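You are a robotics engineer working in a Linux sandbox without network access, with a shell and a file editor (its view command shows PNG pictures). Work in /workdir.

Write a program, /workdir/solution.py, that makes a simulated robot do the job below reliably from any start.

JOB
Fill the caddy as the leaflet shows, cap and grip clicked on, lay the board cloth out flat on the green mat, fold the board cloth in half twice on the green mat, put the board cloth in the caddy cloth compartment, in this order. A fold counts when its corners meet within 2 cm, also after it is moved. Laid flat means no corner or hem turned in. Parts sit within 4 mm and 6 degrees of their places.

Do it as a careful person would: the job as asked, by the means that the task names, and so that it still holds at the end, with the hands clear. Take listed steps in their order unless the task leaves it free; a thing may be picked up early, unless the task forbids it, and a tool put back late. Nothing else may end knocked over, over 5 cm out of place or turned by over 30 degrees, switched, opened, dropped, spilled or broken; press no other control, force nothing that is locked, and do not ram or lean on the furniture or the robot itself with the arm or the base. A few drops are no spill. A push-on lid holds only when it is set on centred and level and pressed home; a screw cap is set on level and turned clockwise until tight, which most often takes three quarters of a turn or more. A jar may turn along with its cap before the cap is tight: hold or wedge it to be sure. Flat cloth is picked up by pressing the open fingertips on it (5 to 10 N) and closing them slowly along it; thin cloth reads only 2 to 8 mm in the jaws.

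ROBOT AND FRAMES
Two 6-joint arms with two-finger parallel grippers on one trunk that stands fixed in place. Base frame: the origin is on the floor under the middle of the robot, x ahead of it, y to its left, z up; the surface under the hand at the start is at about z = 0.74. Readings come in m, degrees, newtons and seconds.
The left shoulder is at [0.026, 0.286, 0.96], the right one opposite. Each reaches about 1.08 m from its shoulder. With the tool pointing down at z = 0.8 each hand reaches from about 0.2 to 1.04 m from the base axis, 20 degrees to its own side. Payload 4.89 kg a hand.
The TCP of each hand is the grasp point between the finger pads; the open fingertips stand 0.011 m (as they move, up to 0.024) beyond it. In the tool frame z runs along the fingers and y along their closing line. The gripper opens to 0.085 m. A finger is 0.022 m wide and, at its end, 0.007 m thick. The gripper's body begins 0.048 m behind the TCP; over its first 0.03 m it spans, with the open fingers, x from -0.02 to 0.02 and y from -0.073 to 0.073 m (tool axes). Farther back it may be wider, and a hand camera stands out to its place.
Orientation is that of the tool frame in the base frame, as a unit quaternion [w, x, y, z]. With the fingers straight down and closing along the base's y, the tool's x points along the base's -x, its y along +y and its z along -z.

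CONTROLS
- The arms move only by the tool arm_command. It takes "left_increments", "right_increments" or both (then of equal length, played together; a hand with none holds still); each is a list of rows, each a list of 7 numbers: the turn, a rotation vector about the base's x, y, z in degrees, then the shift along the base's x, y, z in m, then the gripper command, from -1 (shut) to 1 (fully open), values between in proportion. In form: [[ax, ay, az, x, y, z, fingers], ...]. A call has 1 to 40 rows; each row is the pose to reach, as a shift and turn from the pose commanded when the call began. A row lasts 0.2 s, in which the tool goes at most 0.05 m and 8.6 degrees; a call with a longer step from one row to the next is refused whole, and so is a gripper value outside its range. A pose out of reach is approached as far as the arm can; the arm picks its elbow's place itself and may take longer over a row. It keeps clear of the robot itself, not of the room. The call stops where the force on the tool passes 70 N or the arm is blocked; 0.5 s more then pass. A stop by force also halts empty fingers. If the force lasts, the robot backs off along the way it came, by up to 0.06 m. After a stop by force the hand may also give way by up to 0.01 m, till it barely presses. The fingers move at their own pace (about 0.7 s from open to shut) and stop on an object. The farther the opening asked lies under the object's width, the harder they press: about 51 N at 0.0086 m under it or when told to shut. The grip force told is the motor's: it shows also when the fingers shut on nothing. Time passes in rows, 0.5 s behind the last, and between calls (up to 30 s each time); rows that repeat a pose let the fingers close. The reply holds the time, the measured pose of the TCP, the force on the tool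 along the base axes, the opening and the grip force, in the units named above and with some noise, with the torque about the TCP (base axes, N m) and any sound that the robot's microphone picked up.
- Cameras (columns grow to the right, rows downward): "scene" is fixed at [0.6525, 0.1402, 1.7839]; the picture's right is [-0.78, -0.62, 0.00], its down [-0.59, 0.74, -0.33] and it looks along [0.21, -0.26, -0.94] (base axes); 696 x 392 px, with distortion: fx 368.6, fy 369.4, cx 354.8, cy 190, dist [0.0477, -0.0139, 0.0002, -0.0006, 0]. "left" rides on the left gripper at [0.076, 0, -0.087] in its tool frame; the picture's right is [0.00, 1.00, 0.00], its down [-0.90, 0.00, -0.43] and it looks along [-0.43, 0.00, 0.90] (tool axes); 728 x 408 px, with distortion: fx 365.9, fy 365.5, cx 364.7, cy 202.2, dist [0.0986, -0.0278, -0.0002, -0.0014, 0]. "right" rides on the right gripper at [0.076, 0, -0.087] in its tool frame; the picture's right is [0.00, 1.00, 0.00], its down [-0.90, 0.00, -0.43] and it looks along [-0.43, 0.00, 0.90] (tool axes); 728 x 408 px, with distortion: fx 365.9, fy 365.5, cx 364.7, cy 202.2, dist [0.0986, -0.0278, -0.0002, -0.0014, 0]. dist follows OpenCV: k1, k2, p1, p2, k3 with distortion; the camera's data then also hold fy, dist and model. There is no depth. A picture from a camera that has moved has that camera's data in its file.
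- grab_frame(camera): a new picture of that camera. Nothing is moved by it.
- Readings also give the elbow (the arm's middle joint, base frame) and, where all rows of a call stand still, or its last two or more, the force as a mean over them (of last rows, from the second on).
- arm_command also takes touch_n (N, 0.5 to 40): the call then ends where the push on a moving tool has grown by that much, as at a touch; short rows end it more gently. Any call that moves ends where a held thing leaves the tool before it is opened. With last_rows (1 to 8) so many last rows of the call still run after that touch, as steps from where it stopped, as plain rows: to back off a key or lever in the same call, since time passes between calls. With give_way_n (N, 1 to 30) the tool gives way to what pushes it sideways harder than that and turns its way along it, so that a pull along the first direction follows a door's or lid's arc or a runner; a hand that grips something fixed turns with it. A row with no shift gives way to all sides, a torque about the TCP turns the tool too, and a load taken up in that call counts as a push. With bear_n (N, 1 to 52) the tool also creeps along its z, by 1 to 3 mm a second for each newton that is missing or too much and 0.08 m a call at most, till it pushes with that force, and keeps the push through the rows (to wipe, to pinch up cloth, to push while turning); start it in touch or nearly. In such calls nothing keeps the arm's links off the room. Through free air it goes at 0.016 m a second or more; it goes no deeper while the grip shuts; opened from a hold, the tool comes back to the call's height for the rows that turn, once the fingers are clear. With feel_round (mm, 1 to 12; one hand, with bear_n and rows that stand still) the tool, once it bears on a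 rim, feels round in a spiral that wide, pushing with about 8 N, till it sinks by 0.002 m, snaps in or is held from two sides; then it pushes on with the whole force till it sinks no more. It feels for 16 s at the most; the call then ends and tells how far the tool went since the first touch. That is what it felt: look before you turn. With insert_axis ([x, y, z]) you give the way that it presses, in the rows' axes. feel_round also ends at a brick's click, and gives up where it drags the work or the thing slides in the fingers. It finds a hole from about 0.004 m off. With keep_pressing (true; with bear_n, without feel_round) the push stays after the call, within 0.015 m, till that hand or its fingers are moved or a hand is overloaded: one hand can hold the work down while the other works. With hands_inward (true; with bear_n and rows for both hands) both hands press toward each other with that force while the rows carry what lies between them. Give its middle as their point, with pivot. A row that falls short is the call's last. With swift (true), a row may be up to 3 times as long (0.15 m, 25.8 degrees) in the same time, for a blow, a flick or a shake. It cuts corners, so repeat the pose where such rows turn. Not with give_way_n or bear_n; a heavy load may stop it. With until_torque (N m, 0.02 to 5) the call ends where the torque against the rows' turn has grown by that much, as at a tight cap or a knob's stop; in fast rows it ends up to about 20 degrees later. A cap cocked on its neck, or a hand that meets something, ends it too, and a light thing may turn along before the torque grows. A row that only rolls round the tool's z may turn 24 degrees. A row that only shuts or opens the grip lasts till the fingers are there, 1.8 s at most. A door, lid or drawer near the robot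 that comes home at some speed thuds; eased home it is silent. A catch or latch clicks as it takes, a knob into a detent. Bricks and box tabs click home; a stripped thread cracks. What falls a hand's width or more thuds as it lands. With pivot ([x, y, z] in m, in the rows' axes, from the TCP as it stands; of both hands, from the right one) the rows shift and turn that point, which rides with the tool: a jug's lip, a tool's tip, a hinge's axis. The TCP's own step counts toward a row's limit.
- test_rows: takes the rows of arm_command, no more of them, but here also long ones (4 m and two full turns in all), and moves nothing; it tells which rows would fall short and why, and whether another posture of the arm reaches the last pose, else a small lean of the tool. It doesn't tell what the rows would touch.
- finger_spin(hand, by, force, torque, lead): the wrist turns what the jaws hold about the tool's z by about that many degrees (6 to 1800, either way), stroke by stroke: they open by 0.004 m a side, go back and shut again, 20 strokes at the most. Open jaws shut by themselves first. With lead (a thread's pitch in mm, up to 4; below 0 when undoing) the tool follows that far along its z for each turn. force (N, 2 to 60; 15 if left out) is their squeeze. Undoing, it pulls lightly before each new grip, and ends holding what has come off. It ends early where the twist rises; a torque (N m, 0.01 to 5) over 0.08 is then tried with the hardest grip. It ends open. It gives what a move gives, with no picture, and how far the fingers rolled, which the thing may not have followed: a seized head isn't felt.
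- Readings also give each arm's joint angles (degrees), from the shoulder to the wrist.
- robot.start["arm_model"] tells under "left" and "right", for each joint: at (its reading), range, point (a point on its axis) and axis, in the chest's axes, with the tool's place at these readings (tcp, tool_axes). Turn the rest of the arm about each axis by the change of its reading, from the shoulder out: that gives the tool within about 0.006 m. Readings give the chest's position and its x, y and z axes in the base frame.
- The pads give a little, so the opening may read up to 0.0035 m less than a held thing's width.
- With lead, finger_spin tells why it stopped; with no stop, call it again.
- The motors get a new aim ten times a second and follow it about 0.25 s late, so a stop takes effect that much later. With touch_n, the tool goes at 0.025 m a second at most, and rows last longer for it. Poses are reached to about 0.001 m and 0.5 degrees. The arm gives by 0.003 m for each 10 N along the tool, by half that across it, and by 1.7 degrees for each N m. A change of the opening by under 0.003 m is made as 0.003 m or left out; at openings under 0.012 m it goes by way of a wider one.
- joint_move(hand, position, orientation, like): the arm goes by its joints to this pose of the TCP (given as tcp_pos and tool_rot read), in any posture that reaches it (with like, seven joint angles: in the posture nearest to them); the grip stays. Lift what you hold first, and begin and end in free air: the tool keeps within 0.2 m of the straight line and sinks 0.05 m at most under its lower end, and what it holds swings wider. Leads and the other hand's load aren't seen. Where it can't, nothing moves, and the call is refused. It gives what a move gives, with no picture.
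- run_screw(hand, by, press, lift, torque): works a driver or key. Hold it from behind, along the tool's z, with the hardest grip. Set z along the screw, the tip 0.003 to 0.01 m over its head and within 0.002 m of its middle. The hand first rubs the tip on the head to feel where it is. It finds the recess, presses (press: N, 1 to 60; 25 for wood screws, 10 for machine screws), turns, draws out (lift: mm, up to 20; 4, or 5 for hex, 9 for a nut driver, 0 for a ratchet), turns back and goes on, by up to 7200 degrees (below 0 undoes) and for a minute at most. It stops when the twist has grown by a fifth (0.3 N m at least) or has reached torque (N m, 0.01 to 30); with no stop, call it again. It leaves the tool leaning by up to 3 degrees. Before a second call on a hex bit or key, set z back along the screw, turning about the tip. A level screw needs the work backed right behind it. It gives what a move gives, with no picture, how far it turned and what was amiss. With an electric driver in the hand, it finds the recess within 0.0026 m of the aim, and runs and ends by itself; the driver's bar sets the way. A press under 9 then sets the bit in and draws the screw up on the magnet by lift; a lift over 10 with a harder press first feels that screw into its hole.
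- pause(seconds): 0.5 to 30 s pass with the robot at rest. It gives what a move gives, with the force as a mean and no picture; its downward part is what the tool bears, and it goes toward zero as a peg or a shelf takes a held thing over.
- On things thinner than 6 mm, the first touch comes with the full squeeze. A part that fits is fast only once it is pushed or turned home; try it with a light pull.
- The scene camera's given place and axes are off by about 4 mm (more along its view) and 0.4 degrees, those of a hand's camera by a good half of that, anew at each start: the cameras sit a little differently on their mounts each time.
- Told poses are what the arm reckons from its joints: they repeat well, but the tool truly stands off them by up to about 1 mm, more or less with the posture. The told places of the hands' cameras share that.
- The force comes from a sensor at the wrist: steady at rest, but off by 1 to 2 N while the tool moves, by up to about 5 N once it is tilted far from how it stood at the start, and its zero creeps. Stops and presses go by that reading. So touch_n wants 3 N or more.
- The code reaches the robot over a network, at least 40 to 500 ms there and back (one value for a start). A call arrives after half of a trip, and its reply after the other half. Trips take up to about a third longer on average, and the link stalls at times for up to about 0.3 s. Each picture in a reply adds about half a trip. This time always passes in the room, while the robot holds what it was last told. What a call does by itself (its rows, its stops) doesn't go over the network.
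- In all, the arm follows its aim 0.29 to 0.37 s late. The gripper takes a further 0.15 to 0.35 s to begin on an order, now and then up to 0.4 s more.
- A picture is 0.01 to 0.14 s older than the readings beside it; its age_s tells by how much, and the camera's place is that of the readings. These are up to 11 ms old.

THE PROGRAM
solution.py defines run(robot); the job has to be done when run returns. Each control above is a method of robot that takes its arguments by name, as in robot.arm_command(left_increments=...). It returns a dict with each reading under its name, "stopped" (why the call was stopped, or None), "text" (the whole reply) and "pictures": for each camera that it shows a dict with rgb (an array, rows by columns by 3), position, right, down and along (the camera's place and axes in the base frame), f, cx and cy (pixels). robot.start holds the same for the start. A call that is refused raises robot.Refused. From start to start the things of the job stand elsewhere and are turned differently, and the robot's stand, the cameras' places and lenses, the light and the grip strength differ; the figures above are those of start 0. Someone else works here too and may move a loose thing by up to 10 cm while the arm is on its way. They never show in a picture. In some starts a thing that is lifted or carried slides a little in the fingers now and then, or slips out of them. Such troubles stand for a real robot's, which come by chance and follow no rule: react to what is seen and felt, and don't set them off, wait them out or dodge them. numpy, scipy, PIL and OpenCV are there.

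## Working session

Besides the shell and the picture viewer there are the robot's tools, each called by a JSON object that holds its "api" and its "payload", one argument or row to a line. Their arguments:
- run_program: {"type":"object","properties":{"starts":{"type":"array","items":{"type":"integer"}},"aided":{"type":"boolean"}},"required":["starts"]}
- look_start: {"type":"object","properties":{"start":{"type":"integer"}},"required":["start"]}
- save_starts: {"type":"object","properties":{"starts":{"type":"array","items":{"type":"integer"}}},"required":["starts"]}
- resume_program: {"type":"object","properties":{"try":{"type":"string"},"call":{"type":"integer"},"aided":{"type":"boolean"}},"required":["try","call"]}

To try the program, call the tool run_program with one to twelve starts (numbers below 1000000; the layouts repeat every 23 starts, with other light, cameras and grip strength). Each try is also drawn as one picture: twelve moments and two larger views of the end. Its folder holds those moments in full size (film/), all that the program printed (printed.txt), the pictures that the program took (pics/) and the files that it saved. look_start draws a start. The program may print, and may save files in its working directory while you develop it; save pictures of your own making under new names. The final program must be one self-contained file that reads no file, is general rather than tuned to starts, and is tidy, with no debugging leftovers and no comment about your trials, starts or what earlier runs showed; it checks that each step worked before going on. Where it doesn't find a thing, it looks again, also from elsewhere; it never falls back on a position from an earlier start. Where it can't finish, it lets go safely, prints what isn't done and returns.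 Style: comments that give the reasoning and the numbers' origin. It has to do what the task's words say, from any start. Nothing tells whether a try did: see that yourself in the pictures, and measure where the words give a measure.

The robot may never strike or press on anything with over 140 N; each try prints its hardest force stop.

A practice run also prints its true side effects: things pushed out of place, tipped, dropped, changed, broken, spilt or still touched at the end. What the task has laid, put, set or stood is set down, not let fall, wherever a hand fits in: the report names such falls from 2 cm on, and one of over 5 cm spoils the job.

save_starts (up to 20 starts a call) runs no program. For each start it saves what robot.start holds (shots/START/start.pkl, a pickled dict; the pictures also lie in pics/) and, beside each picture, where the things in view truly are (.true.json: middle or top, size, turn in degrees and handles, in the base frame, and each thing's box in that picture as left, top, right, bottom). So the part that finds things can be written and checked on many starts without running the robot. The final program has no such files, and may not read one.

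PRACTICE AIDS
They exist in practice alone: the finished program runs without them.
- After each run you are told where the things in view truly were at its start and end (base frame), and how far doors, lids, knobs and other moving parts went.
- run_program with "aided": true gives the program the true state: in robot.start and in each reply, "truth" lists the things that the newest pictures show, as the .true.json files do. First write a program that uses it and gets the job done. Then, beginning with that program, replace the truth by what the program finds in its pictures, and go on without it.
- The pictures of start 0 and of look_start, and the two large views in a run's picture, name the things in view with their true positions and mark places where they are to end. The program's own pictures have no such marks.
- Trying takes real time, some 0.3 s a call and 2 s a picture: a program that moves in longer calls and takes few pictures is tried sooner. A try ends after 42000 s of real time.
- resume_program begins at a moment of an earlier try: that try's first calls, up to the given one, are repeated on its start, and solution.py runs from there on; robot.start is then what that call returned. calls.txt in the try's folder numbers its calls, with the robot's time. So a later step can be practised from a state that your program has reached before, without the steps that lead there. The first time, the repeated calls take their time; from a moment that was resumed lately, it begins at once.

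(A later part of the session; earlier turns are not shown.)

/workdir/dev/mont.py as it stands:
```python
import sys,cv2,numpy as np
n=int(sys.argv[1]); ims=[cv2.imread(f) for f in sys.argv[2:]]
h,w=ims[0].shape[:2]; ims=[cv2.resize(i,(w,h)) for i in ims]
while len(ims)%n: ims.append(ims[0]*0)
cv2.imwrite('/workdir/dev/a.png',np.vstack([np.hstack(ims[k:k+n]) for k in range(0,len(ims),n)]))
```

{"api": "run_program", "payload": {
  "starts": [319,320,321,322,323,324,325,326,327,328,329,330],
  "aided": true
}}

```text
start 319: the program ran to its end; ended at 564 s after 316 calls; force stops 0; side effects: none; picture: runs/133_start319/film.png
truly, at the start (base frame, m): kit caddy middle [0.876, -0.032, 0.76], turned -152.0 degrees; kit pen middle [0.945, -0.428, 0.812], turned -90.0 degrees; kit pen middle [0.945, -0.336, 0.812], turned -90.0 degrees; kit pen middle [0.945, -0.474, 0.812], turned -90.0 degrees; kit pen middle [0.945, -0.382, 0.812], turned -90.0 degrees; cleaner bottle middle [1.022, -0.536, 0.798], turned -98.0 degrees; eraser pad middle [0.681, -0.345, 0.751], turned 91.0 degrees; spray cap middle [0.875, -0.475, 0.755], turned 24.0 degrees; eraser grip middle [0.797, -0.384, 0.751], turned 154.0 degrees; board cloth middle [0.835, 0.378, 0.76], its own corners [[0.767, 0.287, 0.741], [0.861, 0.357, 0.741], [0.846, 0.514, 0.741], [0.879, 0.317, 0.75]], 21% lying open; green mat top [0.835, 0.108, 0.742], turned -90.0 degrees; caddy cloth compartment top [0.852, 0.015, 0.747], turned -152.0 degrees
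truly, at the end (base frame, m): kit caddy middle [0.798, -0.052, 0.76], turned -151.0 degrees; kit pen middle [0.934, -0.131, 0.813], turned -45.0 degrees; kit pen middle [0.903, -0.148, 0.813], turned -23.0 degrees; kit pen middle [0.872, -0.165, 0.813], turned -61.0 degrees; kit pen middle [0.84, -0.183, 0.813], turned -155.0 degrees; cleaner bottle middle [0.783, -0.179, 0.804], turned -72.0 degrees; eraser pad middle [0.868, -0.107, 0.784], turned 29.0 degrees; spray cap middle [0.783, -0.18, 0.852], turned -61.0 degrees; eraser grip middle [0.868, -0.107, 0.799], turned -151.0 degrees; board cloth middle [0.835, 0.378, 0.76], its own corners [[0.767, 0.287, 0.741], [0.861, 0.357, 0.741], [0.846, 0.514, 0.741], [0.879, 0.317, 0.75]], 21% lying open; green mat top [0.835, 0.108, 0.742], turned -90.0 degrees; caddy cloth compartment top [0.773, -0.006, 0.747], turned -151.0 degrees
mode 2
Looking again, because the cap has slipped.
   found cap [ 0.8077 -0.3169  0.7519] 0.0060
FLIP cap 0.9554 0.0918
MOVED cap True
Looking again, because the green pen has slipped.
   found green pen [ 0.8841 -0.3101  0.7461] 0.3012
DONE 556.5000

start 320: the program ran to its end; ended at 501 s after 263 calls; force stops 0; side effects: none; picture: runs/133_start320/film.png
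truly, at the start (base frame, m): kit caddy middle [0.804, -0.158, 0.759], turned -97.0 degrees; kit pen middle [0.945, -0.478, 0.812], turned -90.0 degrees; kit pen middle [0.945, -0.386, 0.812], turned -90.0 degrees; kit pen middle [0.945, -0.524, 0.812], turned -90.0 degrees; kit pen middle [0.945, -0.432, 0.812], turned -90.0 degrees; cleaner bottle middle [1.039, -0.176, 0.798], turned 113.0 degrees; eraser pad middle [0.782, -0.405, 0.751], turned 174.0 degrees; spray cap middle [0.745, -0.338, 0.755], turned -43.0 degrees; eraser grip middle [0.836, -0.644, 0.751], turned -23.0 degrees; board cloth middle [0.867, 0.278, 0.762], its own corners [[0.743, 0.261, 0.743], [0.884, 0.273, 0.741], [0.904, 0.383, 0.741], [0.884, 0.178, 0.749]], 21% lying open; green mat top [0.835, 0.058, 0.742], turned -90.0 degrees; caddy cloth compartment top [0.753, -0.151, 0.746], turned -97.0 degrees
truly, at the end (base frame, m): kit caddy middle [0.785, -0.158, 0.759], turned -97.0 degrees; kit pen middle [0.928, -0.095, 0.814], turned -51.0 degrees; kit pen middle [0.923, -0.13, 0.814], turned 33.0 degrees; kit pen middle [0.919, -0.166, 0.813], turned -4.0 degrees; kit pen middle [0.914, -0.202, 0.813], turned -9.0 degrees; cleaner bottle middle [0.879, -0.245, 0.803], turned 109.0 degrees; eraser pad middle [0.872, -0.134, 0.784], turned -98.0 degrees; spray cap middle [0.879, -0.246, 0.852], turned 4.0 degrees; eraser grip middle [0.872, -0.134, 0.799], turned 82.0 degrees; board cloth middle [0.867, 0.278, 0.762], its own corners [[0.743, 0.261, 0.743], [0.884, 0.273, 0.741], [0.904, 0.383, 0.741], [0.884, 0.178, 0.749]], 21% lying open; green mat top [0.835, 0.058, 0.742], turned -90.0 degrees; caddy cloth compartment top [0.733, -0.151, 0.746], turned -97.0 degrees
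mode 2
MOVED pad False
Looking again, because the cap has slipped.
   found cap [ 0.7222 -0.3042  0.74  ] 1.0000
FLIP cap 0.9529 0.1036
MOVED cap True
solution.py:1223: RuntimeWarning: invalid value encountered in arccos
  dbg('take', name, part.p, 'lean %.0f' % np.degrees(np.arccos(-R[2, 2])), 'roll %.0f' % posture(RIGHT, p, R)[1], way, plan.room, square)  #DBG
DONE 496.6000

start 321: the program ran to its end; ended at 293 s after 165 calls; force stops 0; side effects: care cap on the floor; picture: runs/133_start321/film.png
truly, at the start (base frame, m): kit caddy middle [0.828, -0.1, 0.76], turned -70.0 degrees; kit pen middle [0.945, -0.428, 0.812], turned -90.0 degrees; kit pen middle [0.945, -0.336, 0.812], turned -90.0 degrees; kit pen middle [0.945, -0.474, 0.812], turned -90.0 degrees; kit pen middle [0.945, -0.382, 0.812], turned -90.0 degrees; cleaner bottle middle [0.842, -0.543, 0.798], turned -91.0 degrees; eraser pad middle [0.645, -0.319, 0.751], turned 151.0 degrees; spray cap middle [0.68, -0.435, 0.755], turned 51.0 degrees; eraser grip middle [0.831, -0.327, 0.751], turned -60.0 degrees; board cloth middle [0.815, 0.403, 0.761], its own corners [[0.741, 0.312, 0.744], [0.815, 0.401, 0.741], [0.82, 0.545, 0.741], [0.841, 0.337, 0.757]], 20% lying open; green mat top [0.835, 0.108, 0.742], turned -90.0 degrees; caddy cloth compartment top [0.779, -0.118, 0.745], turned -70.0 degrees
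truly, at the end (base frame, m): kit caddy middle [0.77, -0.118, 0.759], turned -72.0 degrees; kit pen middle [0.945, -0.428, 0.812], turned -90.0 degrees; kit pen middle [0.945, -0.336, 0.812], turned -90.0 degrees; kit pen middle [0.945, -0.474, 0.812], turned -90.0 degrees; kit pen middle [0.945, -0.382, 0.812], turned -90.0 degrees; cleaner bottle middle [0.892, -0.156, 0.804], turned -65.0 degrees; eraser pad middle [0.838, -0.059, 0.785], turned 108.0 degrees; eraser grip middle [0.838, -0.059, 0.799], turned -72.0 degrees; board cloth middle [0.815, 0.403, 0.761], its own corners [[0.741, 0.312, 0.744], [0.815, 0.401, 0.741], [0.82, 0.545, 0.741], [0.841, 0.337, 0.757]], 20% lying open; green mat top [0.835, 0.108, 0.742], turned -90.0 degrees; caddy cloth compartment top [0.721, -0.134, 0.745], turned -72.0 degrees
mode 2
Looking again, because the cap has slipped.
   found cap [ 0.6143 -0.415   0.7512] 0.0062
Looking again, because the cap has slipped.
TROUBLE the cap is nowhere to be seen

start 322: the program ran to its end; ended at 644 s after 367 calls; force stops 0; side effects: none; picture: runs/133_start322/film.png
truly, at the start (base frame, m): kit caddy middle [0.789, -0.145, 0.76], turned -145.0 degrees; kit pen middle [0.945, -0.478, 0.812], turned -90.0 degrees; kit pen middle [0.945, -0.386, 0.812], turned -90.0 degrees; kit pen middle [0.945, -0.524, 0.812], turned -90.0 degrees; kit pen middle [0.945, -0.432, 0.812], turned -90.0 degrees; cleaner bottle middle [0.655, -0.416, 0.798], turned 12.0 degrees; eraser pad middle [1.045, -0.431, 0.751], turned 72.0 degrees; spray cap middle [0.698, -0.48, 0.755], turned 83.0 degrees; eraser grip middle [0.811, -0.456, 0.751], turned -10.0 degrees; board cloth middle [0.79, 0.314, 0.761], its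 own corners [[0.676, 0.291, 0.743], [0.779, 0.32, 0.741], [0.885, 0.412, 0.741], [0.739, 0.26, 0.794]], 20% lying open; green mat top [0.835, 0.058, 0.742], turned -90.0 degrees; caddy cloth compartment top [0.759, -0.103, 0.746], turned -145.0 degrees
truly, at the end (base frame, m): kit caddy middle [0.789, -0.146, 0.76], turned -145.0 degrees; kit pen middle [0.945, -0.478, 0.812], turned -90.0 degrees; kit pen middle [0.945, -0.386, 0.812], turned -90.0 degrees; kit pen middle [0.945, -0.524, 0.812], turned -90.0 degrees; kit pen middle [0.945, -0.432, 0.812], turned -90.0 degrees; cleaner bottle middle [0.788, -0.275, 0.804], turned 24.0 degrees; eraser pad middle [0.865, -0.194, 0.784], turned 35.0 degrees; spray cap middle [0.779, -0.471, 0.752], turned -137.0 degrees; eraser grip middle [0.865, -0.194, 0.798], turned 35.0 degrees; board cloth middle [0.79, 0.314, 0.761], its own corners [[0.676, 0.291, 0.743], [0.779, 0.32, 0.741], [0.885, 0.412, 0.741], [0.739, 0.26, 0.794]], 20% lying open; green mat top [0.835, 0.058, 0.742], turned -90.0 degrees; caddy cloth compartment top [0.76, -0.103, 0.746], turned -145.0 degrees
mode 2
MOVED pad False
Looking again, because the cap has slipped.
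   found cap [ 0.6843 -0.4011  0.74  ] 1.0000
FLIP cap 0.9549 0.1299
MOVED cap True
MOVED cap False
solution.py:1223: RuntimeWarning: invalid value encountered in arccos
  dbg('take', name, part.p, 'lean %.0f' % np.degrees(np.arccos(-R[2, 2])), 'roll %.0f' % posture(RIGHT, p, R)[1], way, plan.room, square)  #DBG
FLIP cap 0.9527 0.1231
MOVED cap True
MOVED cap True
Looking again, because the cap has slipped.
   found cap [ 0.7041 -0.4161  0.74  ] 1.0000
FLIP cap 0.9556 0.1214
MOVED cap True
Looking again, because the cap has slipped.
   found cap [ 0.6664 -0.3927  0.7522] 0.0032
FLIP cap 0.9532 0.1165
MOVED cap True
MOVED cap False
Looking again, because the cap has slipped.
   found cap [ 0.7795 -0.4611  0.74  ] 1.0000
FLIP cap 0.9557 0.1185
MOVED cap True
TROUBLE the cap is not in its place

start 323: the program ran to its end; ended at 541 s after 279 calls; force stops 0; side effects: none; picture: runs/133_start323/film.png
truly, at the start (base frame, m): kit caddy middle [0.814, -0.057, 0.76], turned -106.0 degrees; kit pen middle [0.945, -0.428, 0.812], turned -90.0 degrees; kit pen middle [0.945, -0.336, 0.812], turned -90.0 degrees; kit pen middle [0.945, -0.474, 0.812], turned -90.0 degrees; kit pen middle [0.945, -0.382, 0.812], turned -90.0 degrees; cleaner bottle middle [0.83, -0.413, 0.798], turned 84.0 degrees; eraser pad middle [0.701, -0.431, 0.751], turned -91.0 degrees; spray cap middle [0.903, -0.46, 0.755], turned 94.0 degrees; eraser grip middle [1.088, -0.351, 0.751], turned 43.0 degrees; board cloth middle [0.807, 0.395, 0.761], its own corners [[0.713, 0.338, 0.741], [0.814, 0.37, 0.741], [0.873, 0.502, 0.741], [0.808, 0.344, 0.751]], 20% lying open; green mat top [0.835, 0.108, 0.742], turned -90.0 degrees; caddy cloth compartment top [0.764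, -0.043, 0.746], turned -106.0 degrees
truly, at the end (base frame, m): kit caddy middle [0.758, -0.077, 0.76], turned -106.0 degrees; kit pen middle [0.91, -0.037, 0.814], turned -33.0 degrees; kit pen middle [0.9, -0.071, 0.814], turned 26.0 degrees; kit pen middle [0.889, -0.106, 0.813], turned -15.0 degrees; kit pen middle [0.879, -0.14, 0.813], turned -26.0 degrees; cleaner bottle middle [0.838, -0.178, 0.804], turned 105.0 degrees; eraser pad middle [0.847, -0.067, 0.784], turned -106.0 degrees; spray cap middle [0.838, -0.179, 0.852], turned -128.0 degrees; eraser grip middle [0.847, -0.067, 0.799], turned 74.0 degrees; board cloth middle [0.807, 0.395, 0.761], its own corners [[0.713, 0.338, 0.741], [0.814, 0.37, 0.741], [0.873, 0.502, 0.741], [0.808, 0.344, 0.751]], 20% lying open; green mat top [0.835, 0.108, 0.742], turned -90.0 degrees; caddy cloth compartment top [0.708, -0.062, 0.746], turned -106.0 degrees
mode 2
Looking again, because the cap has slipped.
   found cap [ 0.9162 -0.3611  0.7503] -0.0028
FLIP cap 0.9544 0.0911
MOVED cap True
MOVED cap True
DONE 536.8000

start 324: the program ran to its end; ended at 623 s after 389 calls; force stops 0; side effects: none; picture: runs/133_start324/film.png
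truly, at the start (base frame, m): kit caddy middle [0.76, -0.118, 0.759], turned -177.0 degrees; kit pen middle [0.945, -0.428, 0.812], turned -90.0 degrees; kit pen middle [0.945, -0.336, 0.812], turned -90.0 degrees; kit pen middle [0.945, -0.474, 0.812], turned -90.0 degrees; kit pen middle [0.945, -0.382, 0.812], turned -90.0 degrees; cleaner bottle middle [0.968, -0.253, 0.798], turned -42.0 degrees; eraser pad middle [0.825, -0.399, 0.751], turned -119.0 degrees; spray cap middle [1.024, -0.455, 0.755], turned 141.0 degrees; eraser grip middle [0.737, -0.581, 0.751], turned 166.0 degrees; board cloth middle [0.87, 0.356, 0.76], its own corners [[0.759, 0.319, 0.741], [0.872, 0.333, 0.741], [0.947, 0.454, 0.741], [0.874, 0.292, 0.742]], 23% lying open; green mat top [0.835, 0.108, 0.742], turned -90.0 degrees; caddy cloth compartment top [0.758, -0.066, 0.746], turned -177.0 degrees
truly, at the end (base frame, m): kit caddy middle [0.758, -0.116, 0.759], turned -179.0 degrees; kit pen middle [0.842, -0.25, 0.812], turned 133.0 degrees; kit pen middle [0.805, -0.251, 0.812], turned -81.0 degrees; kit pen middle [0.769, -0.251, 0.812], turned -76.0 degrees; kit pen middle [0.733, -0.251, 0.812], turned -78.0 degrees; cleaner bottle middle [0.684, -0.222, 0.803], turned -36.0 degrees; eraser pad middle [0.794, -0.197, 0.783], turned -179.0 degrees; spray cap middle [0.813, -0.288, 0.752], turned -75.0 degrees; eraser grip middle [0.794, -0.197, 0.798], turned -179.0 degrees; board cloth middle [0.87, 0.356, 0.76], its own corners [[0.759, 0.319, 0.741], [0.872, 0.333, 0.741], [0.947, 0.454, 0.741], [0.874, 0.292, 0.742]], 23% lying open; green mat top [0.835, 0.108, 0.742], turned -90.0 degrees; caddy cloth compartment top [0.757, -0.064, 0.746], turned -179.0 degrees
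mode 2
MOVED pad False
Looking again, because the cap has slipped.
   found cap [ 0.8277 -0.2826  0.753 ] -0.0014
boxed in cap
boxed in cap
boxed in cap
NOT IN PLACE black pen
   found black pen [ 0.8408 -0.2501  0.745 ] 1.0000
boxed in cap
boxed in cap
Looking again, because there was no room to take the cap.
   found cap [ 0.8279 -0.2828  0.753 ] -0.0023
boxed in cap
Looking again, because there was no room to take the cap.
   found cap [ 0.8277 -0.2827  0.7528] -0.0006
boxed in cap
Looking again, because there was no room to take the cap.
   found cap [ 0.8278 -0.2827  0.7531] -0.0006
boxed in cap
Looking again, because there was no room to take the cap.
   found cap [ 0.8279 -0.2829  0.7524] 0.0001
boxed in cap
Looking again, because there was no room to take the cap.
   found cap [ 0.8278 -0.2828  0.7524] 0.0001
boxed in cap
Looking again, because there was no room to take the cap.
   found cap [ 0.8277 -0.2825  0.7532] -0.0004
boxed in cap
Looking again, because there was no room to take the cap.
   found cap [ 0.8277 -0.2827  0.7525] -0.0008
boxed in cap
Looking again, because there was no room to take the cap.
   found cap [ 0.8278 -0.2826  0.753 ] -0.0012
boxed in cap
Looking again, because there was no room to take the cap.
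   found cap [ 0.8276 -0.2827  0.7525] -0.0011
TROUBLE the cap is not in its place

start 325: the program ran to its end; ended at 312 s after 194 calls; force stops 0; side effects: none; picture: runs/133_start325/film.png
truly, at the start (base frame, m): kit caddy middle [0.765, -0.004, 0.76], turned -161.0 degrees; kit pen middle [0.945, -0.328, 0.812], turned -90.0 degrees; kit pen middle [0.945, -0.236, 0.812], turned -90.0 degrees; kit pen middle [0.945, -0.374, 0.812], turned -90.0 degrees; kit pen middle [0.945, -0.282, 0.812], turned -90.0 degrees; cleaner bottle middle [0.837, -0.258, 0.798], turned -160.0 degrees; eraser pad middle [0.697, -0.271, 0.751], turned -45.0 degrees; spray cap middle [1.033, -0.386, 0.755], turned -31.0 degrees; eraser grip middle [0.875, -0.49, 0.751], turned -152.0 degrees; board cloth middle [0.877, 0.426, 0.759], its own corners [[0.771, 0.399, 0.741], [0.873, 0.407, 0.741], [0.978, 0.521, 0.741], [0.863, 0.364, 0.743]], 26% lying open; green mat top [0.835, 0.208, 0.742], turned -90.0 degrees; caddy cloth compartment top [0.748, 0.046, 0.746], turned -161.0 degrees
truly, at the end (base frame, m): kit caddy middle [0.766, -0.004, 0.76], turned -161.0 degrees; kit pen middle [0.887, -0.104, 0.813], turned -74.0 degrees; kit pen middle [0.854, -0.116, 0.813], turned -27.0 degrees; kit pen middle [0.819, -0.127, 0.813], turned -71.0 degrees; kit pen middle [0.785, -0.14, 0.812], turned -80.0 degrees; cleaner bottle middle [0.73, -0.126, 0.804], turned -148.0 degrees; eraser pad middle [0.826, -0.069, 0.784], turned 19.0 degrees; spray cap middle [0.73, -0.126, 0.852], turned -83.0 degrees; eraser grip middle [0.826, -0.069, 0.798], turned -161.0 degrees; board cloth middle [0.877, 0.426, 0.759], its own corners [[0.771, 0.399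, 0.741], [0.873, 0.407, 0.741], [0.978, 0.521, 0.741], [0.863, 0.364, 0.743]], 26% lying open; green mat top [0.835, 0.208, 0.742], turned -90.0 degrees; caddy cloth compartment top [0.749, 0.045, 0.746], turned -161.0 degrees
mode 2
Looking again, because the cap has slipped.
   found cap [ 0.8513 -0.3634  0.74  ] 1.0000
DONE 308.9000

start 326: the program ran to its end; ended at 521 s after 269 calls; force stops 0; side effects: none; picture: runs/133_start326/film.png
truly, at the start (base frame, m): kit caddy middle [0.798, -0.118, 0.759], turned -111.0 degrees; kit pen middle [0.945, -0.428, 0.812], turned -90.0 degrees; kit pen middle [0.945, -0.336, 0.812], turned -90.0 degrees; kit pen middle [0.945, -0.474, 0.812], turned -90.0 degrees; kit pen middle [0.945, -0.382, 0.812], turned -90.0 degrees; cleaner bottle middle [0.866, -0.329, 0.798], turned -16.0 degrees; eraser pad middle [0.85, -0.508, 0.751], turned -65.0 degrees; spray cap middle [1.013, -0.329, 0.755], turned 27.0 degrees; eraser grip middle [0.757, -0.37, 0.751], turned -161.0 degrees; board cloth middle [0.825, 0.334, 0.761], its own corners [[0.769, 0.238, 0.744], [0.814, 0.323, 0.741], [0.835, 0.477, 0.741], [0.817, 0.282, 0.787]], 20% lying open; green mat top [0.835, 0.108, 0.742], turned -90.0 degrees; caddy cloth compartment top [0.75, -0.1, 0.746], turned -111.0 degrees
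truly, at the end (base frame, m): kit caddy middle [0.78, -0.119, 0.759], turned -110.0 degrees; kit pen middle [0.934, -0.089, 0.814], turned -42.0 degrees; kit pen middle [0.921, -0.123, 0.813], turned 32.0 degrees; kit pen middle [0.909, -0.157, 0.813], turned -19.0 degrees; kit pen middle [0.896, -0.191, 0.813], turned -26.0 degrees; cleaner bottle middle [0.852, -0.225, 0.803], turned -7.0 degrees; eraser pad middle [0.869, -0.115, 0.784], turned -110.0 degrees; spray cap middle [0.852, -0.226, 0.852], turned -6.0 degrees; eraser grip middle [0.869, -0.115, 0.799], turned -110.0 degrees; board cloth middle [0.825, 0.334, 0.761], its own corners [[0.769, 0.238, 0.744], [0.814, 0.323, 0.741], [0.835, 0.477, 0.741], [0.817, 0.282, 0.787]], 20% lying open; green mat top [0.835, 0.108, 0.742], turned -90.0 degrees; caddy cloth compartment top [0.731, -0.101, 0.746], turned -110.0 degrees
mode 2
Looking again, because the cap has slipped.
   found cap [ 0.9443 -0.2528  0.7522] 0.0007
FLIP cap 0.9590 0.0790
MOVED cap True
DONE 516.5000

start 327: the program ran to its end; ended at 578 s after 328 calls; force stops 0; side effects: none; picture: runs/133_start327/film.png
truly, at the start (base frame, m): kit caddy middle [0.852, -0.216, 0.759], turned 103.0 degrees; kit pen middle [0.945, -0.528, 0.812], turned -90.0 degrees; kit pen middle [0.945, -0.436, 0.812], turned -90.0 degrees; kit pen middle [0.945, -0.574, 0.812], turned -90.0 degrees; kit pen middle [0.945, -0.482, 0.812], turned -90.0 degrees; cleaner bottle middle [0.652, -0.519, 0.798], turned 86.0 degrees; eraser pad middle [0.814, -0.468, 0.751], turned 1.0 degrees; spray cap middle [0.998, -0.539, 0.755], turned -129.0 degrees; eraser grip middle [0.866, -0.66, 0.751], turned -68.0 degrees; board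 cloth middle [0.836, 0.192, 0.763], its own corners [[0.731, 0.125, 0.745], [0.826, 0.184, 0.741], [0.894, 0.309, 0.743], [0.846, 0.125, 0.743]], 22% lying open; green mat top [0.835, 0.008, 0.742], turned -90.0 degrees; caddy cloth compartment top [0.903, -0.204, 0.746], turned 103.0 degrees
truly, at the end (base frame, m): kit caddy middle [0.852, -0.216, 0.759], turned 103.0 degrees; kit pen middle [0.74, -0.328, 0.812], turned -78.0 degrees; kit pen middle [0.733, -0.292, 0.813], turned -106.0 degrees; kit pen middle [0.724, -0.258, 0.813], turned -138.0 degrees; kit pen middle [0.715, -0.223, 0.813], turned -140.0 degrees; cleaner bottle middle [0.735, -0.169, 0.805], turned 123.0 degrees; eraser pad middle [0.781, -0.269, 0.783], turned 103.0 degrees; spray cap middle [0.735, -0.17, 0.853], turned 42.0 degrees; eraser grip middle [0.781, -0.269, 0.798], turned -77.0 degrees; board cloth middle [0.836, 0.192, 0.763], its own corners [[0.731, 0.125, 0.745], [0.826, 0.184, 0.741], [0.894, 0.309, 0.743], [0.846, 0.125, 0.743]], 22% lying open; green mat top [0.835, 0.008, 0.742], turned -90.0 degrees; caddy cloth compartment top [0.903, -0.204, 0.746], turned 103.0 degrees
mode 2
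boxed in cap
Looking again, because the cap has slipped.
   found cap [ 0.6491 -0.6583  0.7513] -0.0012
FLIP cap 0.9560 0.1040
MOVED cap True
MOVED cap False
FLIP cap 0.9555 0.1045
MOVED cap True
DONE 572.9000

start 328: the program ran to its end; ended at 441 s after 260 calls; force stops 0; side effects: none; picture: runs/133_start328/film.png
truly, at the start (base frame, m): kit caddy middle [0.814, -0.053, 0.76], turned -120.0 degrees; kit pen middle [0.945, -0.428, 0.812], turned -90.0 degrees; kit pen middle [0.945, -0.336, 0.812], turned -90.0 degrees; kit pen middle [0.945, -0.474, 0.812], turned -90.0 degrees; kit pen middle [0.945, -0.382, 0.812], turned -90.0 degrees; cleaner bottle middle [1.032, -0.283, 0.798], turned 111.0 degrees; eraser pad middle [1.009, -0.597, 0.751], turned -135.0 degrees; spray cap middle [0.739, -0.352, 0.755], turned 40.0 degrees; eraser grip middle [0.786, -0.541, 0.751], turned -32.0 degrees; board cloth middle [0.824, 0.338, 0.76], its own corners [[0.771, 0.249, 0.744], [0.809, 0.329, 0.741], [0.829, 0.483, 0.741], [0.876, 0.272, 0.745]], 20% lying open; green mat top [0.835, 0.108, 0.742], turned -90.0 degrees; caddy cloth compartment top [0.769, -0.026, 0.746], turned -120.0 degrees
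truly, at the end (base frame, m): kit caddy middle [0.776, -0.093, 0.76], turned -120.0 degrees; kit pen middle [0.932, -0.088, 0.814], turned -43.0 degrees; kit pen middle [0.915, -0.12, 0.813], turned 12.0 degrees; kit pen middle [0.897, -0.151, 0.813], turned -29.0 degrees; kit pen middle [0.879, -0.182, 0.813], turned -40.0 degrees; cleaner bottle middle [0.83, -0.209, 0.804], turned 117.0 degrees; eraser pad middle [0.865, -0.103, 0.784], turned -120.0 degrees; spray cap middle [0.83, -0.209, 0.852], turned 137.0 degrees; eraser grip middle [0.865, -0.104, 0.799], turned 60.0 degrees; board cloth middle [0.824, 0.338, 0.76], its own corners [[0.771, 0.249, 0.744], [0.809, 0.329, 0.741], [0.829, 0.483, 0.741], [0.876, 0.272, 0.745]], 20% lying open; green mat top [0.835, 0.108, 0.742], turned -90.0 degrees; caddy cloth compartment top [0.73, -0.067, 0.746], turned -120.0 degrees
mode 2
Looking again, because the cap has slipped.
   found cap [ 0.6969 -0.301   0.7518] 0.0019
solution.py:1223: RuntimeWarning: invalid value encountered in arccos
  dbg('take', name, part.p, 'lean %.0f' % np.degrees(np.arccos(-R[2, 2])), 'roll %.0f' % posture(RIGHT, p, R)[1], way, plan.room, square)  #DBG
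FLIP cap 0.9542 0.0862
MOVED cap True
DONE 437.2000

start 329: the program ran to its end; ended at 793 s after 378 calls; force stops 0; side effects: none; picture: runs/133_start329/film.png
truly, at the start (base frame, m): kit caddy middle [0.852, -0.168, 0.758], turned 89.0 degrees; kit pen middle [0.945, -0.428, 0.812], turned -90.0 degrees; kit pen middle [0.945, -0.336, 0.812], turned -90.0 degrees; kit pen middle [0.945, -0.474, 0.812], turned -90.0 degrees; kit pen middle [0.945, -0.382, 0.812], turned -90.0 degrees; cleaner bottle middle [0.76, -0.556, 0.798], turned 147.0 degrees; eraser pad middle [0.667, -0.383, 0.751], turned -44.0 degrees; spray cap middle [0.872, -0.501, 0.755], turned 79.0 degrees; eraser grip middle [0.817, -0.414, 0.751], turned -89.0 degrees; board cloth middle [0.788, 0.344, 0.759], its own corners [[0.676, 0.307, 0.741], [0.779, 0.323, 0.741], [0.885, 0.449, 0.741], [0.791, 0.267, 0.744]], 26% lying open; green mat top [0.835, 0.108, 0.742], turned -90.0 degrees; caddy cloth compartment top [0.904, -0.169, 0.744], turned 89.0 degrees
truly, at the end (base frame, m): kit caddy middle [0.854, -0.168, 0.758], turned 89.0 degrees; kit pen middle [0.718, -0.247, 0.812], turned -76.0 degrees; kit pen middle [0.719, -0.212, 0.812], turned -107.0 degrees; kit pen middle [0.72, -0.176, 0.812], turned -21.0 degrees; kit pen middle [0.72, -0.139, 0.812], turned -159.0 degrees; cleaner bottle middle [0.751, -0.091, 0.803], turned -177.0 degrees; eraser pad middle [0.772, -0.199, 0.782], turned -91.0 degrees; spray cap middle [0.751, -0.091, 0.851], turned -91.0 degrees; eraser grip middle [0.772, -0.199, 0.797], turned -91.0 degrees; board cloth middle [0.788, 0.344, 0.759], its own corners [[0.676, 0.307, 0.741], [0.779, 0.323, 0.741],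 [0.885, 0.449, 0.741], [0.791, 0.267, 0.744]], 26% lying open; green mat top [0.835, 0.108, 0.742], turned -90.0 degrees; caddy cloth compartment top [0.906, -0.169, 0.744], turned 89.0 degrees
mode 2
MOVED pad True
  tap [ 0.     -0.0015] [0.0011 0.0001 0.0035]
  tap [0.     0.0015] [-0.0015  0.0007  0.0033]
  tap [-0.0015  0.    ] [ 0.0001 -0.0015  0.0036]
  tap [0.0015 0.    ] [0.0005 0.0008 0.0032]
  tap [-0.0015 -0.0015] [ 0.001  -0.0011  0.003 ]
  tap [-0.0015  0.0015] [-0.0011 -0.0007  0.0029]
  tap [ 0.0015 -0.0015] [0.0009 0.0015 0.0025]
  tap [0.0015 0.0015] [-0.001   0.0017  0.0029]
  tap [ 0.    -0.003] [0.003  0.0004 0.0043]
  tap [0.    0.003] [-0.003   0.0001  0.0038]
  tap [-0.003  0.   ] [ 0.0004 -0.0032  0.003 ]
  tap [0.003 0.   ] [0.0007 0.0034 0.0022]
  tap (0, 0) [ 0.0001 -0.      0.0024]
NOT IN PLACE pad
   found pad [ 0.7717 -0.2196  0.7768] 0.9969
Looking again, because the cap has slipped.
   found cap [ 0.7231 -0.34    0.7533] 0.0016
FLIP cap 0.9547 0.0988
MOVED cap True
Looking again, because the red pen has slipped.
   found red pen [ 0.7056 -0.3787  0.7475] 0.3208
DONE 785.8000

start 330: the program ran to its end; ended at 1121 s after 523 calls; force stops 0; side effects: none; picture: runs/133_start330/film.png
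truly, at the start (base frame, m): kit caddy middle [0.857, -0.108, 0.76], turned -107.0 degrees; kit pen middle [0.945, -0.478, 0.812], turned -90.0 degrees; kit pen middle [0.945, -0.386, 0.812], turned -90.0 degrees; kit pen middle [0.945, -0.524, 0.812], turned -90.0 degrees; kit pen middle [0.945, -0.432, 0.812], turned -90.0 degrees; cleaner bottle middle [1.132, -0.404, 0.798], turned -61.0 degrees; eraser pad middle [0.755, -0.52, 0.751], turned 29.0 degrees; spray cap middle [1.059, -0.447, 0.755], turned 28.0 degrees; eraser grip middle [0.825, -0.339, 0.751], turned -177.0 degrees; board cloth middle [0.848, 0.242, 0.762], its own corners [[0.76, 0.172, 0.743], [0.847, 0.232, 0.742], [0.898, 0.363, 0.741], [0.854, 0.18, 0.743]], 25% lying open; green mat top [0.835, 0.058, 0.742], turned -90.0 degrees; caddy cloth compartment top [0.807, -0.093, 0.746], turned -107.0 degrees
truly, at the end (base frame, m): kit caddy middle [0.779, -0.128, 0.76], turned -108.0 degrees; kit pen middle [0.945, -0.478, 0.812], turned -90.0 degrees; kit pen middle [0.92, -0.127, 0.814], turned -63.0 degrees; kit pen middle [0.945, -0.524, 0.812], turned -90.0 degrees; kit pen middle [0.898, -0.195, 0.813], turned -76.0 degrees; cleaner bottle middle [0.854, -0.231, 0.804], turned -53.0 degrees; eraser pad middle [0.867, -0.12, 0.784], turned 72.0 degrees; spray cap middle [1.31, -0.384, 0.755], turned 108.0 degrees; eraser grip middle [0.867, -0.12, 0.799], turned -108.0 degrees; board cloth middle [0.848, 0.242, 0.762], its own corners [[0.76, 0.172, 0.743], [0.847, 0.232, 0.742], [0.898, 0.363, 0.741], [0.854, 0.18, 0.743]], 25% lying open; green mat top [0.835, 0.058, 0.742], turned -90.0 degrees; caddy cloth compartment top [0.729, -0.111, 0.746], turned -108.0 degrees
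mode 2
NOT IN PLACE bottle
   found bottle [ 0.853  -0.2311  0.7461] 1.0000
Looking again, because the cap has slipped.
   found cap [ 0.8577 -0.2453  0.9114] 0.9977
MOVED cap False
Looking again, because the cap is nowhere to be seen.
   found cap [ 0.8608 -0.2389  0.8022] 0.7656
MOVED cap False
Looking again, because the cap is nowhere to be seen.
   found cap [ 0.8558 -0.2413  0.8087] 0.7435
MOVED cap False
Looking again, because the cap is nowhere to be seen.
   found cap [ 0.8442 -0.2239  0.8056] 0.7322
MOVED cap False
Looking again, because the cap is nowhere to be seen.
   found cap [ 0.8468 -0.2223  0.8057] 0.7146
MOVED cap False
Looking again, because the cap is nowhere to be seen.
   found cap [ 0.8495 -0.2385  0.8189] 0.9727
boxed in cap
boxed in cap
boxed in cap
MOVED cap True
MOVED cap True
Looking again, because there was no room to take the cap.
   found cap [ 0.8451 -0.2253  0.8058] 0.8400
MOVED cap False
Looking again, because the cap is nowhere to be seen.
   found cap [ 0.845  -0.2365  0.7999] 0.7739
MOVED cap False
Looking again, because the cap is nowhere to be seen.
   found cap [ 0.8628 -0.2335  0.8062] 0.8077
MOVED cap False
Looking again, because the cap is nowhere to be seen.
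   found cap [ 0.8627 -0.2353  0.8091] 0.7339
TROUBLE the cap is not in its place
```

```bash
cd /workdir/runs; for s in 321 322; do echo == $s; awk '/^take cap/{f=1} f' 133_start$s/log.txt | grep -v "  pic\|caddy" | cut -c1-170 | head -120; done
```

```text
== 321
take cap [ 0.6804 -0.4339  0.74  ] lean 0 roll -1 [0.     0.     0.1555] 0.0143 True
  check cap match 1.00 views 1.00 [-1.5 -0.3 -0. ] -0.4
    audit cap err [-1.1  0.8 -0. ] tilt 0  
  check cap match 1.00 views 1.00 [ 0.3 -0.4 -0. ] -7.6
    audit cap err [-0.8  0.4 -0. ] tilt 0  
  at [0.0001 0.0004 0.0001] [-0.1  0.   0.2]
  held 0.0248 44.4000 [ 0.01 -0.18  0.25] [0.0001 0.0004 0.0001]
   ! 190.6000 heard: thud
   ! 190.6000 stopped in row 7 (right hand): the held thing left the tool; the commanded pose is now the measured one
  search cap ['0.99/2.8', '0.66/2.9', '0.00/0.0', '0.00/0.0'] [ 0.6141 -0.4147  0.7516] -0.0005
  search cap ['1.00/5.0', '1.00/5.0', '0.73/5.0'] [ 0.614  -0.4149  0.7514] 0.0028
  round [[0.0, 0.0, 0.0, 0.0, 0.0], [0.0, 0.0, 0.0, 0.0, 0.05]]
    audit cap err [-1.2  0.1 -1.7] tilt 90  
   found cap [ 0.6143 -0.415   0.7512] 0.0062
take cap [ 0.6143 -0.415   0.7512] lean 48 roll -3 [0.     0.     0.1562] 0.0285 False
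  check cap match 0.00 views 0.00 [0. 0. 0.] 0.0
  check cap match 1.00 views 1.00 [ 0.6 -0.3  0. ] 0.1
    audit cap err [-0.6 -0.2 -1.7] tilt 90  
  at [0.0004 0.0004 0.0002] [-0.9  0.3 -0.4]
  held 0.0244 45.0000 [-0.86  0.22 -0.39] [0.0004 0.0004 0.0003]
   ! 238.1000 right hand out of reach, approached as far as the arm can: row 6 (row 6: joint 4 at its end (1 is at the shoulder); short by 0.007 m and 4.0 degrees)
   ! 239.7000 heard: thud, thud, thud
  search cap ['0.00/0.0'] [ 0.8909 -0.155   0.8384] 1.0000
  search cap ['0.58/1.3', '0.49/1.2', '0.46/1.3', '0.33/1.7'] [ 0.8917 -0.166   0.8092] 0.9692
TROUBLE the cap is nowhere to be seen
== 322
take cap [ 0.6991 -0.4792  0.74  ] lean 0 roll 0 [0.     0.     0.1555] 0.0143 True
  check cap match 1.00 views 1.00 [-0.9 -0.3 -0. ] -7.9
    audit cap err [ 0.2  0.4 -0. ] tilt 0  
  check cap match 1.00 views 1.00 [-0.3  0.2 -0. ] -18.8
    audit cap err [-0.1  0.7 -0. ] tilt 0  
  at [-0.0002 -0.0004 -0.0004] [-0.4  0.4  0.4]
  held 0.0244 50.5000 [-0.19  0.43  0.4 ] [-0.0002 -0.0005 -0.0003]
put cap [ 0.7881 -0.2733  0.8674] roll 0 [0.     0.     0.0585]
   ! 194.2000 heard: thud
  search cap ['0.57/2.7', '0.40/2.6', '0.00/0.7', '0.00/0.0'] [ 0.6814 -0.3962  0.74  ] 1.0000
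  search cap ['0.86/2.9', '0.58/3.0', '0.43/2.0'] [ 0.6843 -0.4011  0.74  ] 1.0000
    audit cap err [ 0.3 -1.1 -0. ] tilt 180  
   found cap [ 0.6843 -0.4011  0.74  ] 1.0000
take cap [ 0.6843 -0.4011  0.74  ] lean 0 roll 2 [0.     0.     0.1555] 0.0143 True
  check cap match 0.74 views 1.00 [-0.3  1.  -0. ] 2.1
FLIP cap 0.9549 0.1299
    audit cap err [ 0.  -0.1 -0. ] tilt 180  
MOVED cap True
take cap [ 0.684  -0.4001  0.77  ] lean 60 roll -8 [0.     0.     0.1615] 0.0157 False
  check cap match 0.84 views 0.84 [ 0.4 -2.1 -0. ] -0.2
    audit cap err [ 0.4 -2.2 -0. ] tilt 180  
  check cap match 0.68 views 1.00 [-0.2  2.  -0. ] -22.3
    audit cap err [ 0.2 -0.2 -0. ] tilt 180  
  at [-0.0001 -0.0002 -0.0002] [-0.9 -0.7 -0.7]
  held 0.0248 50.6000 [-0.79 -0.82 -0.55] [-0.0001 -0.0003 -0.0001]
  set down cap [ 0.7906 -0.4744  0.7525] [-0.7071  0.7071  0.    ] [-0.0004 -0.     -0.0021]
take cap [ 0.7906 -0.4744  0.7525] lean 48 roll -31 [0.    0.    0.155] 0.0270 False
  check cap match 0.00 views 0.00 [0. 0. 0.] 0.0
  check cap match 0.04 views 1.00 [-4.1 -2.8 -0. ] -105.8
    audit cap err [14.  11.2 -0.5] tilt 90  BAD
MOVED cap False
  search cap ['1.00/3.0', '0.61/3.0', '0.00/0.0'] [ 0.7773 -0.486   0.7513] 0.0001
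  search cap ['1.00/5.0', '1.00/5.0', '0.72/5.0', '0.00/0.8'] [ 0.7776 -0.4861  0.7522] 0.0002
  round [[0.0, 0.0, 0.01, 0.06, 0.0], [0.0, 0.0, 0.0, 0.0, 0.0]]
    audit cap err [ 0.9 -0.6 -0.8] tilt 90  
take cap [ 0.7563 -0.465   0.7522] lean 48 roll -16 [-0.015   0.      0.1553] 0.0246 False
  check cap match 1.00 views 1.00 [ 0.1 -0.3 -0. ] -0.1
    audit cap err [ 1.  -0.9 -0.8] tilt 90  
  check cap match 1.00 views 1.00 [-0.5  0.1 -0. ] 0.1
    audit cap err [ 0.6 -0.7 -0.8] tilt 90  
  at [ 0.0007 -0.0004 -0.0006] [-0.6 -0.3 -0.5]
  held 0.0248 50.8000 [-0.51 -0.25 -0.53] [ 0.0006 -0.0005 -0.0004]
  set down cap [ 0.78   -0.4638  0.74  ] [0. 0. 1.] [0.     0.0004 0.0008]
take cap [ 0.78   -0.4638  0.74  ] lean nan roll -2 [0.     0.     0.1555] 0.0143 True
  check cap match 0.84 views 1.00 [ 1.  -0.1 -0. ] -1.4
FLIP cap 0.9527 0.1231
    audit cap err [ 1.   0.1 -0. ] tilt 180  
MOVED cap True
take cap [ 0.781  -0.4639  0.77  ] lean 60 roll -22 [0.     0.     0.1615] 0.0243 False
  check cap match 1.00 views 0.89 [ 0.2 -0.7 -0. ] -4.7
    audit cap err [ 1.1 -0.5 -0. ] tilt 180  
  check cap match 0.63 views 1.00 [-0.1 -1.1 -0. ] 4.4
    audit cap err [ 1.  -1.7 -0. ] tilt 180  
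  at [ 0.0003 -0.0005 -0.0002] [ 0.  -0.1  0.3]
  held 0.0248 50.0000 [ 0.1  -0.08  0.05] [ 0.0004 -0.0006 -0.0003]
  set down cap [ 0.7906 -0.4744  0.7525] [-0.7071  0.7071  0.    ] [-0.      0.0003 -0.0022]
take cap [ 0.7906 -0.4744  0.7525] lean 48 roll -31 [0.    0.    0.155] 0.0270 False
  check cap match 0.00 views 0.00 [0. 0. 0.] 0.0
  check cap match 1.00 views 1.00 [-4.5 -6.7 -0. ] -4.7
    audit cap err [ 1.5 -1.4 -0.5] tilt 90  
MOVED cap True
take cap [ 0.7861 -0.4811  0.7525] lean 48 roll -30 [0.    0.    0.155] 0.0270 False
  check cap match 0.00 views 0.00 [0. 0. 0.] 0.0
  check cap match 1.00 views 1.00 [ 0.3  0.2 -0. ] 1.6
    audit cap err [ 1.8 -1.3 -0.5] tilt 90  
  at [-0.      0.0002 -0.0001] [-0.9 -1.2  1.6]
  held 0.0244 50.2000 [-0.81 -1.3   1.62] [-0.      0.0001  0.0001]
   ! 383.7000 stopped in row 7 (right hand): the held thing left the tool; the commanded pose is now the measured one
  search cap ['0.60/1.9', '0.54/1.7', '0.51/1.8', '0.51/1.7'] [ 0.6994 -0.4124  0.74  ] 1.0000
  search cap ['0.88/2.6', '0.51/2.7', '0.50/2.6', '0.43/1.9'] [ 0.7041 -0.4161  0.74  ] 1.0000
    audit cap err [ 1.1 -2.1 -0. ] tilt 180  
   found cap [ 0.7041 -0.4161  0.74  ] 1.0000
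take cap [ 0.7041 -0.4161  0.74  ] lean 0 roll -0 [0.     0.     0.1555] 0.0143 True
  check cap match 0.77 views 1.00 [-0.4  1.6 -0. ] -1.4
FLIP cap 0.9556 0.1214
    audit cap err [ 0.7 -0.5 -0. ] tilt 180  
MOVED cap True
take cap [ 0.7037 -0.4145  0.77  ] lean 60 roll -11 [0.     0.     0.1615] 0.0195 False
  check cap match 0.82 views 0.87 [ 0.5 -1.9 -0. ] -2.0
    audit cap err [ 1.1 -2.4 -0. ] tilt 180  
  check cap match 0.63 views 1.00 [-0.   0.2 -0. ] -6.7
    audit cap err [ 1.1 -2.1 -0. ] tilt 180  
  at [-0.0001  0.0006 -0.0004] [-0.7 -0.7 -0.1]
  held 0.0241 44.0000 [-0.7  -0.67  0.04] [-0.0001  0.0004 -0.0003]
   ! 437.2000 stopped in row 6 (right hand): the held thing left the tool; the commanded pose is now the measured one
  search cap ['1.00/3.0', '0.81/3.0', '0.03/1.3'] [ 0.6661 -0.3926  0.7519] 0.0002
  search cap ['1.00/5.0', '1.00/5.0', '0.68/5.0', '0.06/0.4'] [ 0.6661 -0.3926  0.7522] 0.0026
  round [[0.0, 0.0, 0.0, 0.0, 0.0], [0.0, 0.0, 0.0, 0.0, 0.04]]
    audit cap err [ 0.5 -0.1 -0.8] tilt 90  
   found cap [ 0.6664 -0.3927  0.7522] 0.0032
take cap [ 0.6664 -0.3927  0.7522] lean 48 roll -22 [0.     0.     0.1553] 0.0273 False
  check cap match 0.00 views 0.00 [0. 0. 0.] 0.0
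  check cap match 0.98 views 1.00 [-1.3  0.4  0. ] -0.4
    audit cap err [-0.8  0.4 -0.8] tilt 90  
  at [-0.0001  0.0003  0.0001] [ 0.  -1.2  1.9]
  held 0.0244 50.2000 [ 0.05 -1.14  1.98] [-0.0001  0.0002  0.0001]
  set down cap [ 0.78   -0.4638  0.74  ] [0. 0. 1.] [-0.     -0.0001 -0.0019]
take cap [ 0.78   -0.4638  0.74  ] lean nan roll 2 [0.     0.     0.1555] 0.0143 True
  check cap match 0.77 views 1.00 [ 0.5 -0.9 -0. ] -3.0
FLIP cap 0.9532 0.1165
    audit cap err [ 0.5  0.4 -0. ] tilt 180  
MOVED cap True
take cap [ 0.7805 -0.4646  0.77  ] lean 60 roll -20 [0.     0.     0.1615] 0.0243 False
  check cap match 1.00 views 0.93 [ 0.2 -0.5 -0. ] -0.1
    audit cap err [ 0.7 -0.2 -0. ] tilt 180  
  check cap match 0.62 views 1.00 [ 0.1 -1.5 -0. ] -7.6
    audit cap err [ 0.8 -1.7 -0. ] tilt 180  
  at [ 0.0005 -0.0003 -0.0002] [ 0.1 -0.5  0.2]
  held 0.0248 50.7000 [ 0.09 -0.31 -0.06] [ 0.0004 -0.0003 -0.0002]
  set down cap [ 0.7906 -0.4744  0.7525] [-0.7071  0.7071  0.    ] [-0.0001 -0.0001 -0.0023]
take cap [ 0.7906 -0.4744  0.7525] lean 48 roll -31 [0.    0.    0.155] 0.0270 False
  check cap match 0.00 views 0.00 [0. 0. 0.] 0.0
  check cap match 0.23 views 1.00 [ 6.4  2.5 -0. ] -3.9
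    audit cap err [ -9.  -10.8  -0.5] tilt 90  BAD
MOVED cap False
  search cap ['1.00/3.0', '0.71/3.0', '0.00/0.0'] [ 0.8008 -0.4635  0.7509] -0.0000
  search cap ['1.00/5.0', '1.00/5.0', '0.66/5.0'] [ 0.8009 -0.4635  0.752 ] -0.0007
  round [[0.0, 0.0, 0.01, 0.06, 0.0], [0.0, 0.0, 0.0, 0.0, 0.0]]
    audit cap err [ 1.1 -0.  -1.1] tilt 90  
take cap [ 0.7794 -0.4426  0.7519] lean 42 roll -19 [-0.015   0.      0.1556] 0.0201 False
```

```bash
cd /workdir/runs/133_start324; grep -n "pic\|take" log.txt | sed -n 1,16p; awk '/^take cap/{f=1} f' log.txt | grep  "  pic" | sed -n 5,12p; cd ../133_start322;  awk '/^take cap/{f=1} f' log.txt | grep -B1 "check cap" | head -20
```

```text
1:  pic v001_left 4.6000
3:  pic v002_right 13.0000
4:  pic v003_right 15.1000
5:  pic v004_right 17.2000
6:  pic v005_right 19.5000
7:  pic v006_right 26.9000
8:  pic v007_right 29.7000
9:  pic v008_right 31.8000
10:  pic v009_right 36.0000
11:  pic v010_right 40.3000
21:  pic v011_right 49.5000
22:take pad [ 0.8252 -0.3983  0.74  ] lean 0 roll 70 [0.   0.   0.15] 0.0305 True
23:  pic v012_right 54.3000
26:  pic v013_right 56.2000
30:  pic v014_right 59.9000
31:  pic v015_right 63.4000
  pic v036_right 205.3000
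  pic v037_right 208.8000
  pic v038_right 211.2000
  pic v039_right 214.7000
  pic v040_right 218.2000
  pic v041_right 220.4000
  pic v042_right 223.1000
  pic v043_right 226.5000
  pic v034_right 181.9000
  check cap match 1.00 views 1.00 [-0.9 -0.3 -0. ] -7.9
--
  pic v035_right 183.8000
  check cap match 1.00 views 1.00 [-0.3  0.2 -0. ] -18.8
--
  pic v046_right 238.7000
  check cap match 0.74 views 1.00 [-0.3  1.  -0. ] 2.1
--
  pic v047_right 242.9000
  check cap match 0.84 views 0.84 [ 0.4 -2.1 -0. ] -0.2
--
  pic v048_right 244.8000
  check cap match 0.68 views 1.00 [-0.2  2.  -0. ] -22.3
--
  pic v049_right 275.4000
  check cap match 0.00 views 0.00 [0. 0. 0.] 0.0
  pic v050_right 277.3000
  check cap match 0.04 views 1.00 [-4.1 -2.8 -0. ] -105.8
--
```

```bash
cd /workdir/runs; python3 ../dev/mont.py 2 133_start324/v011_right.png 133_start324/v039_right.png 133_start322/v048_right.png 133_start322/v046_right.png
```

```text
(no output)
```

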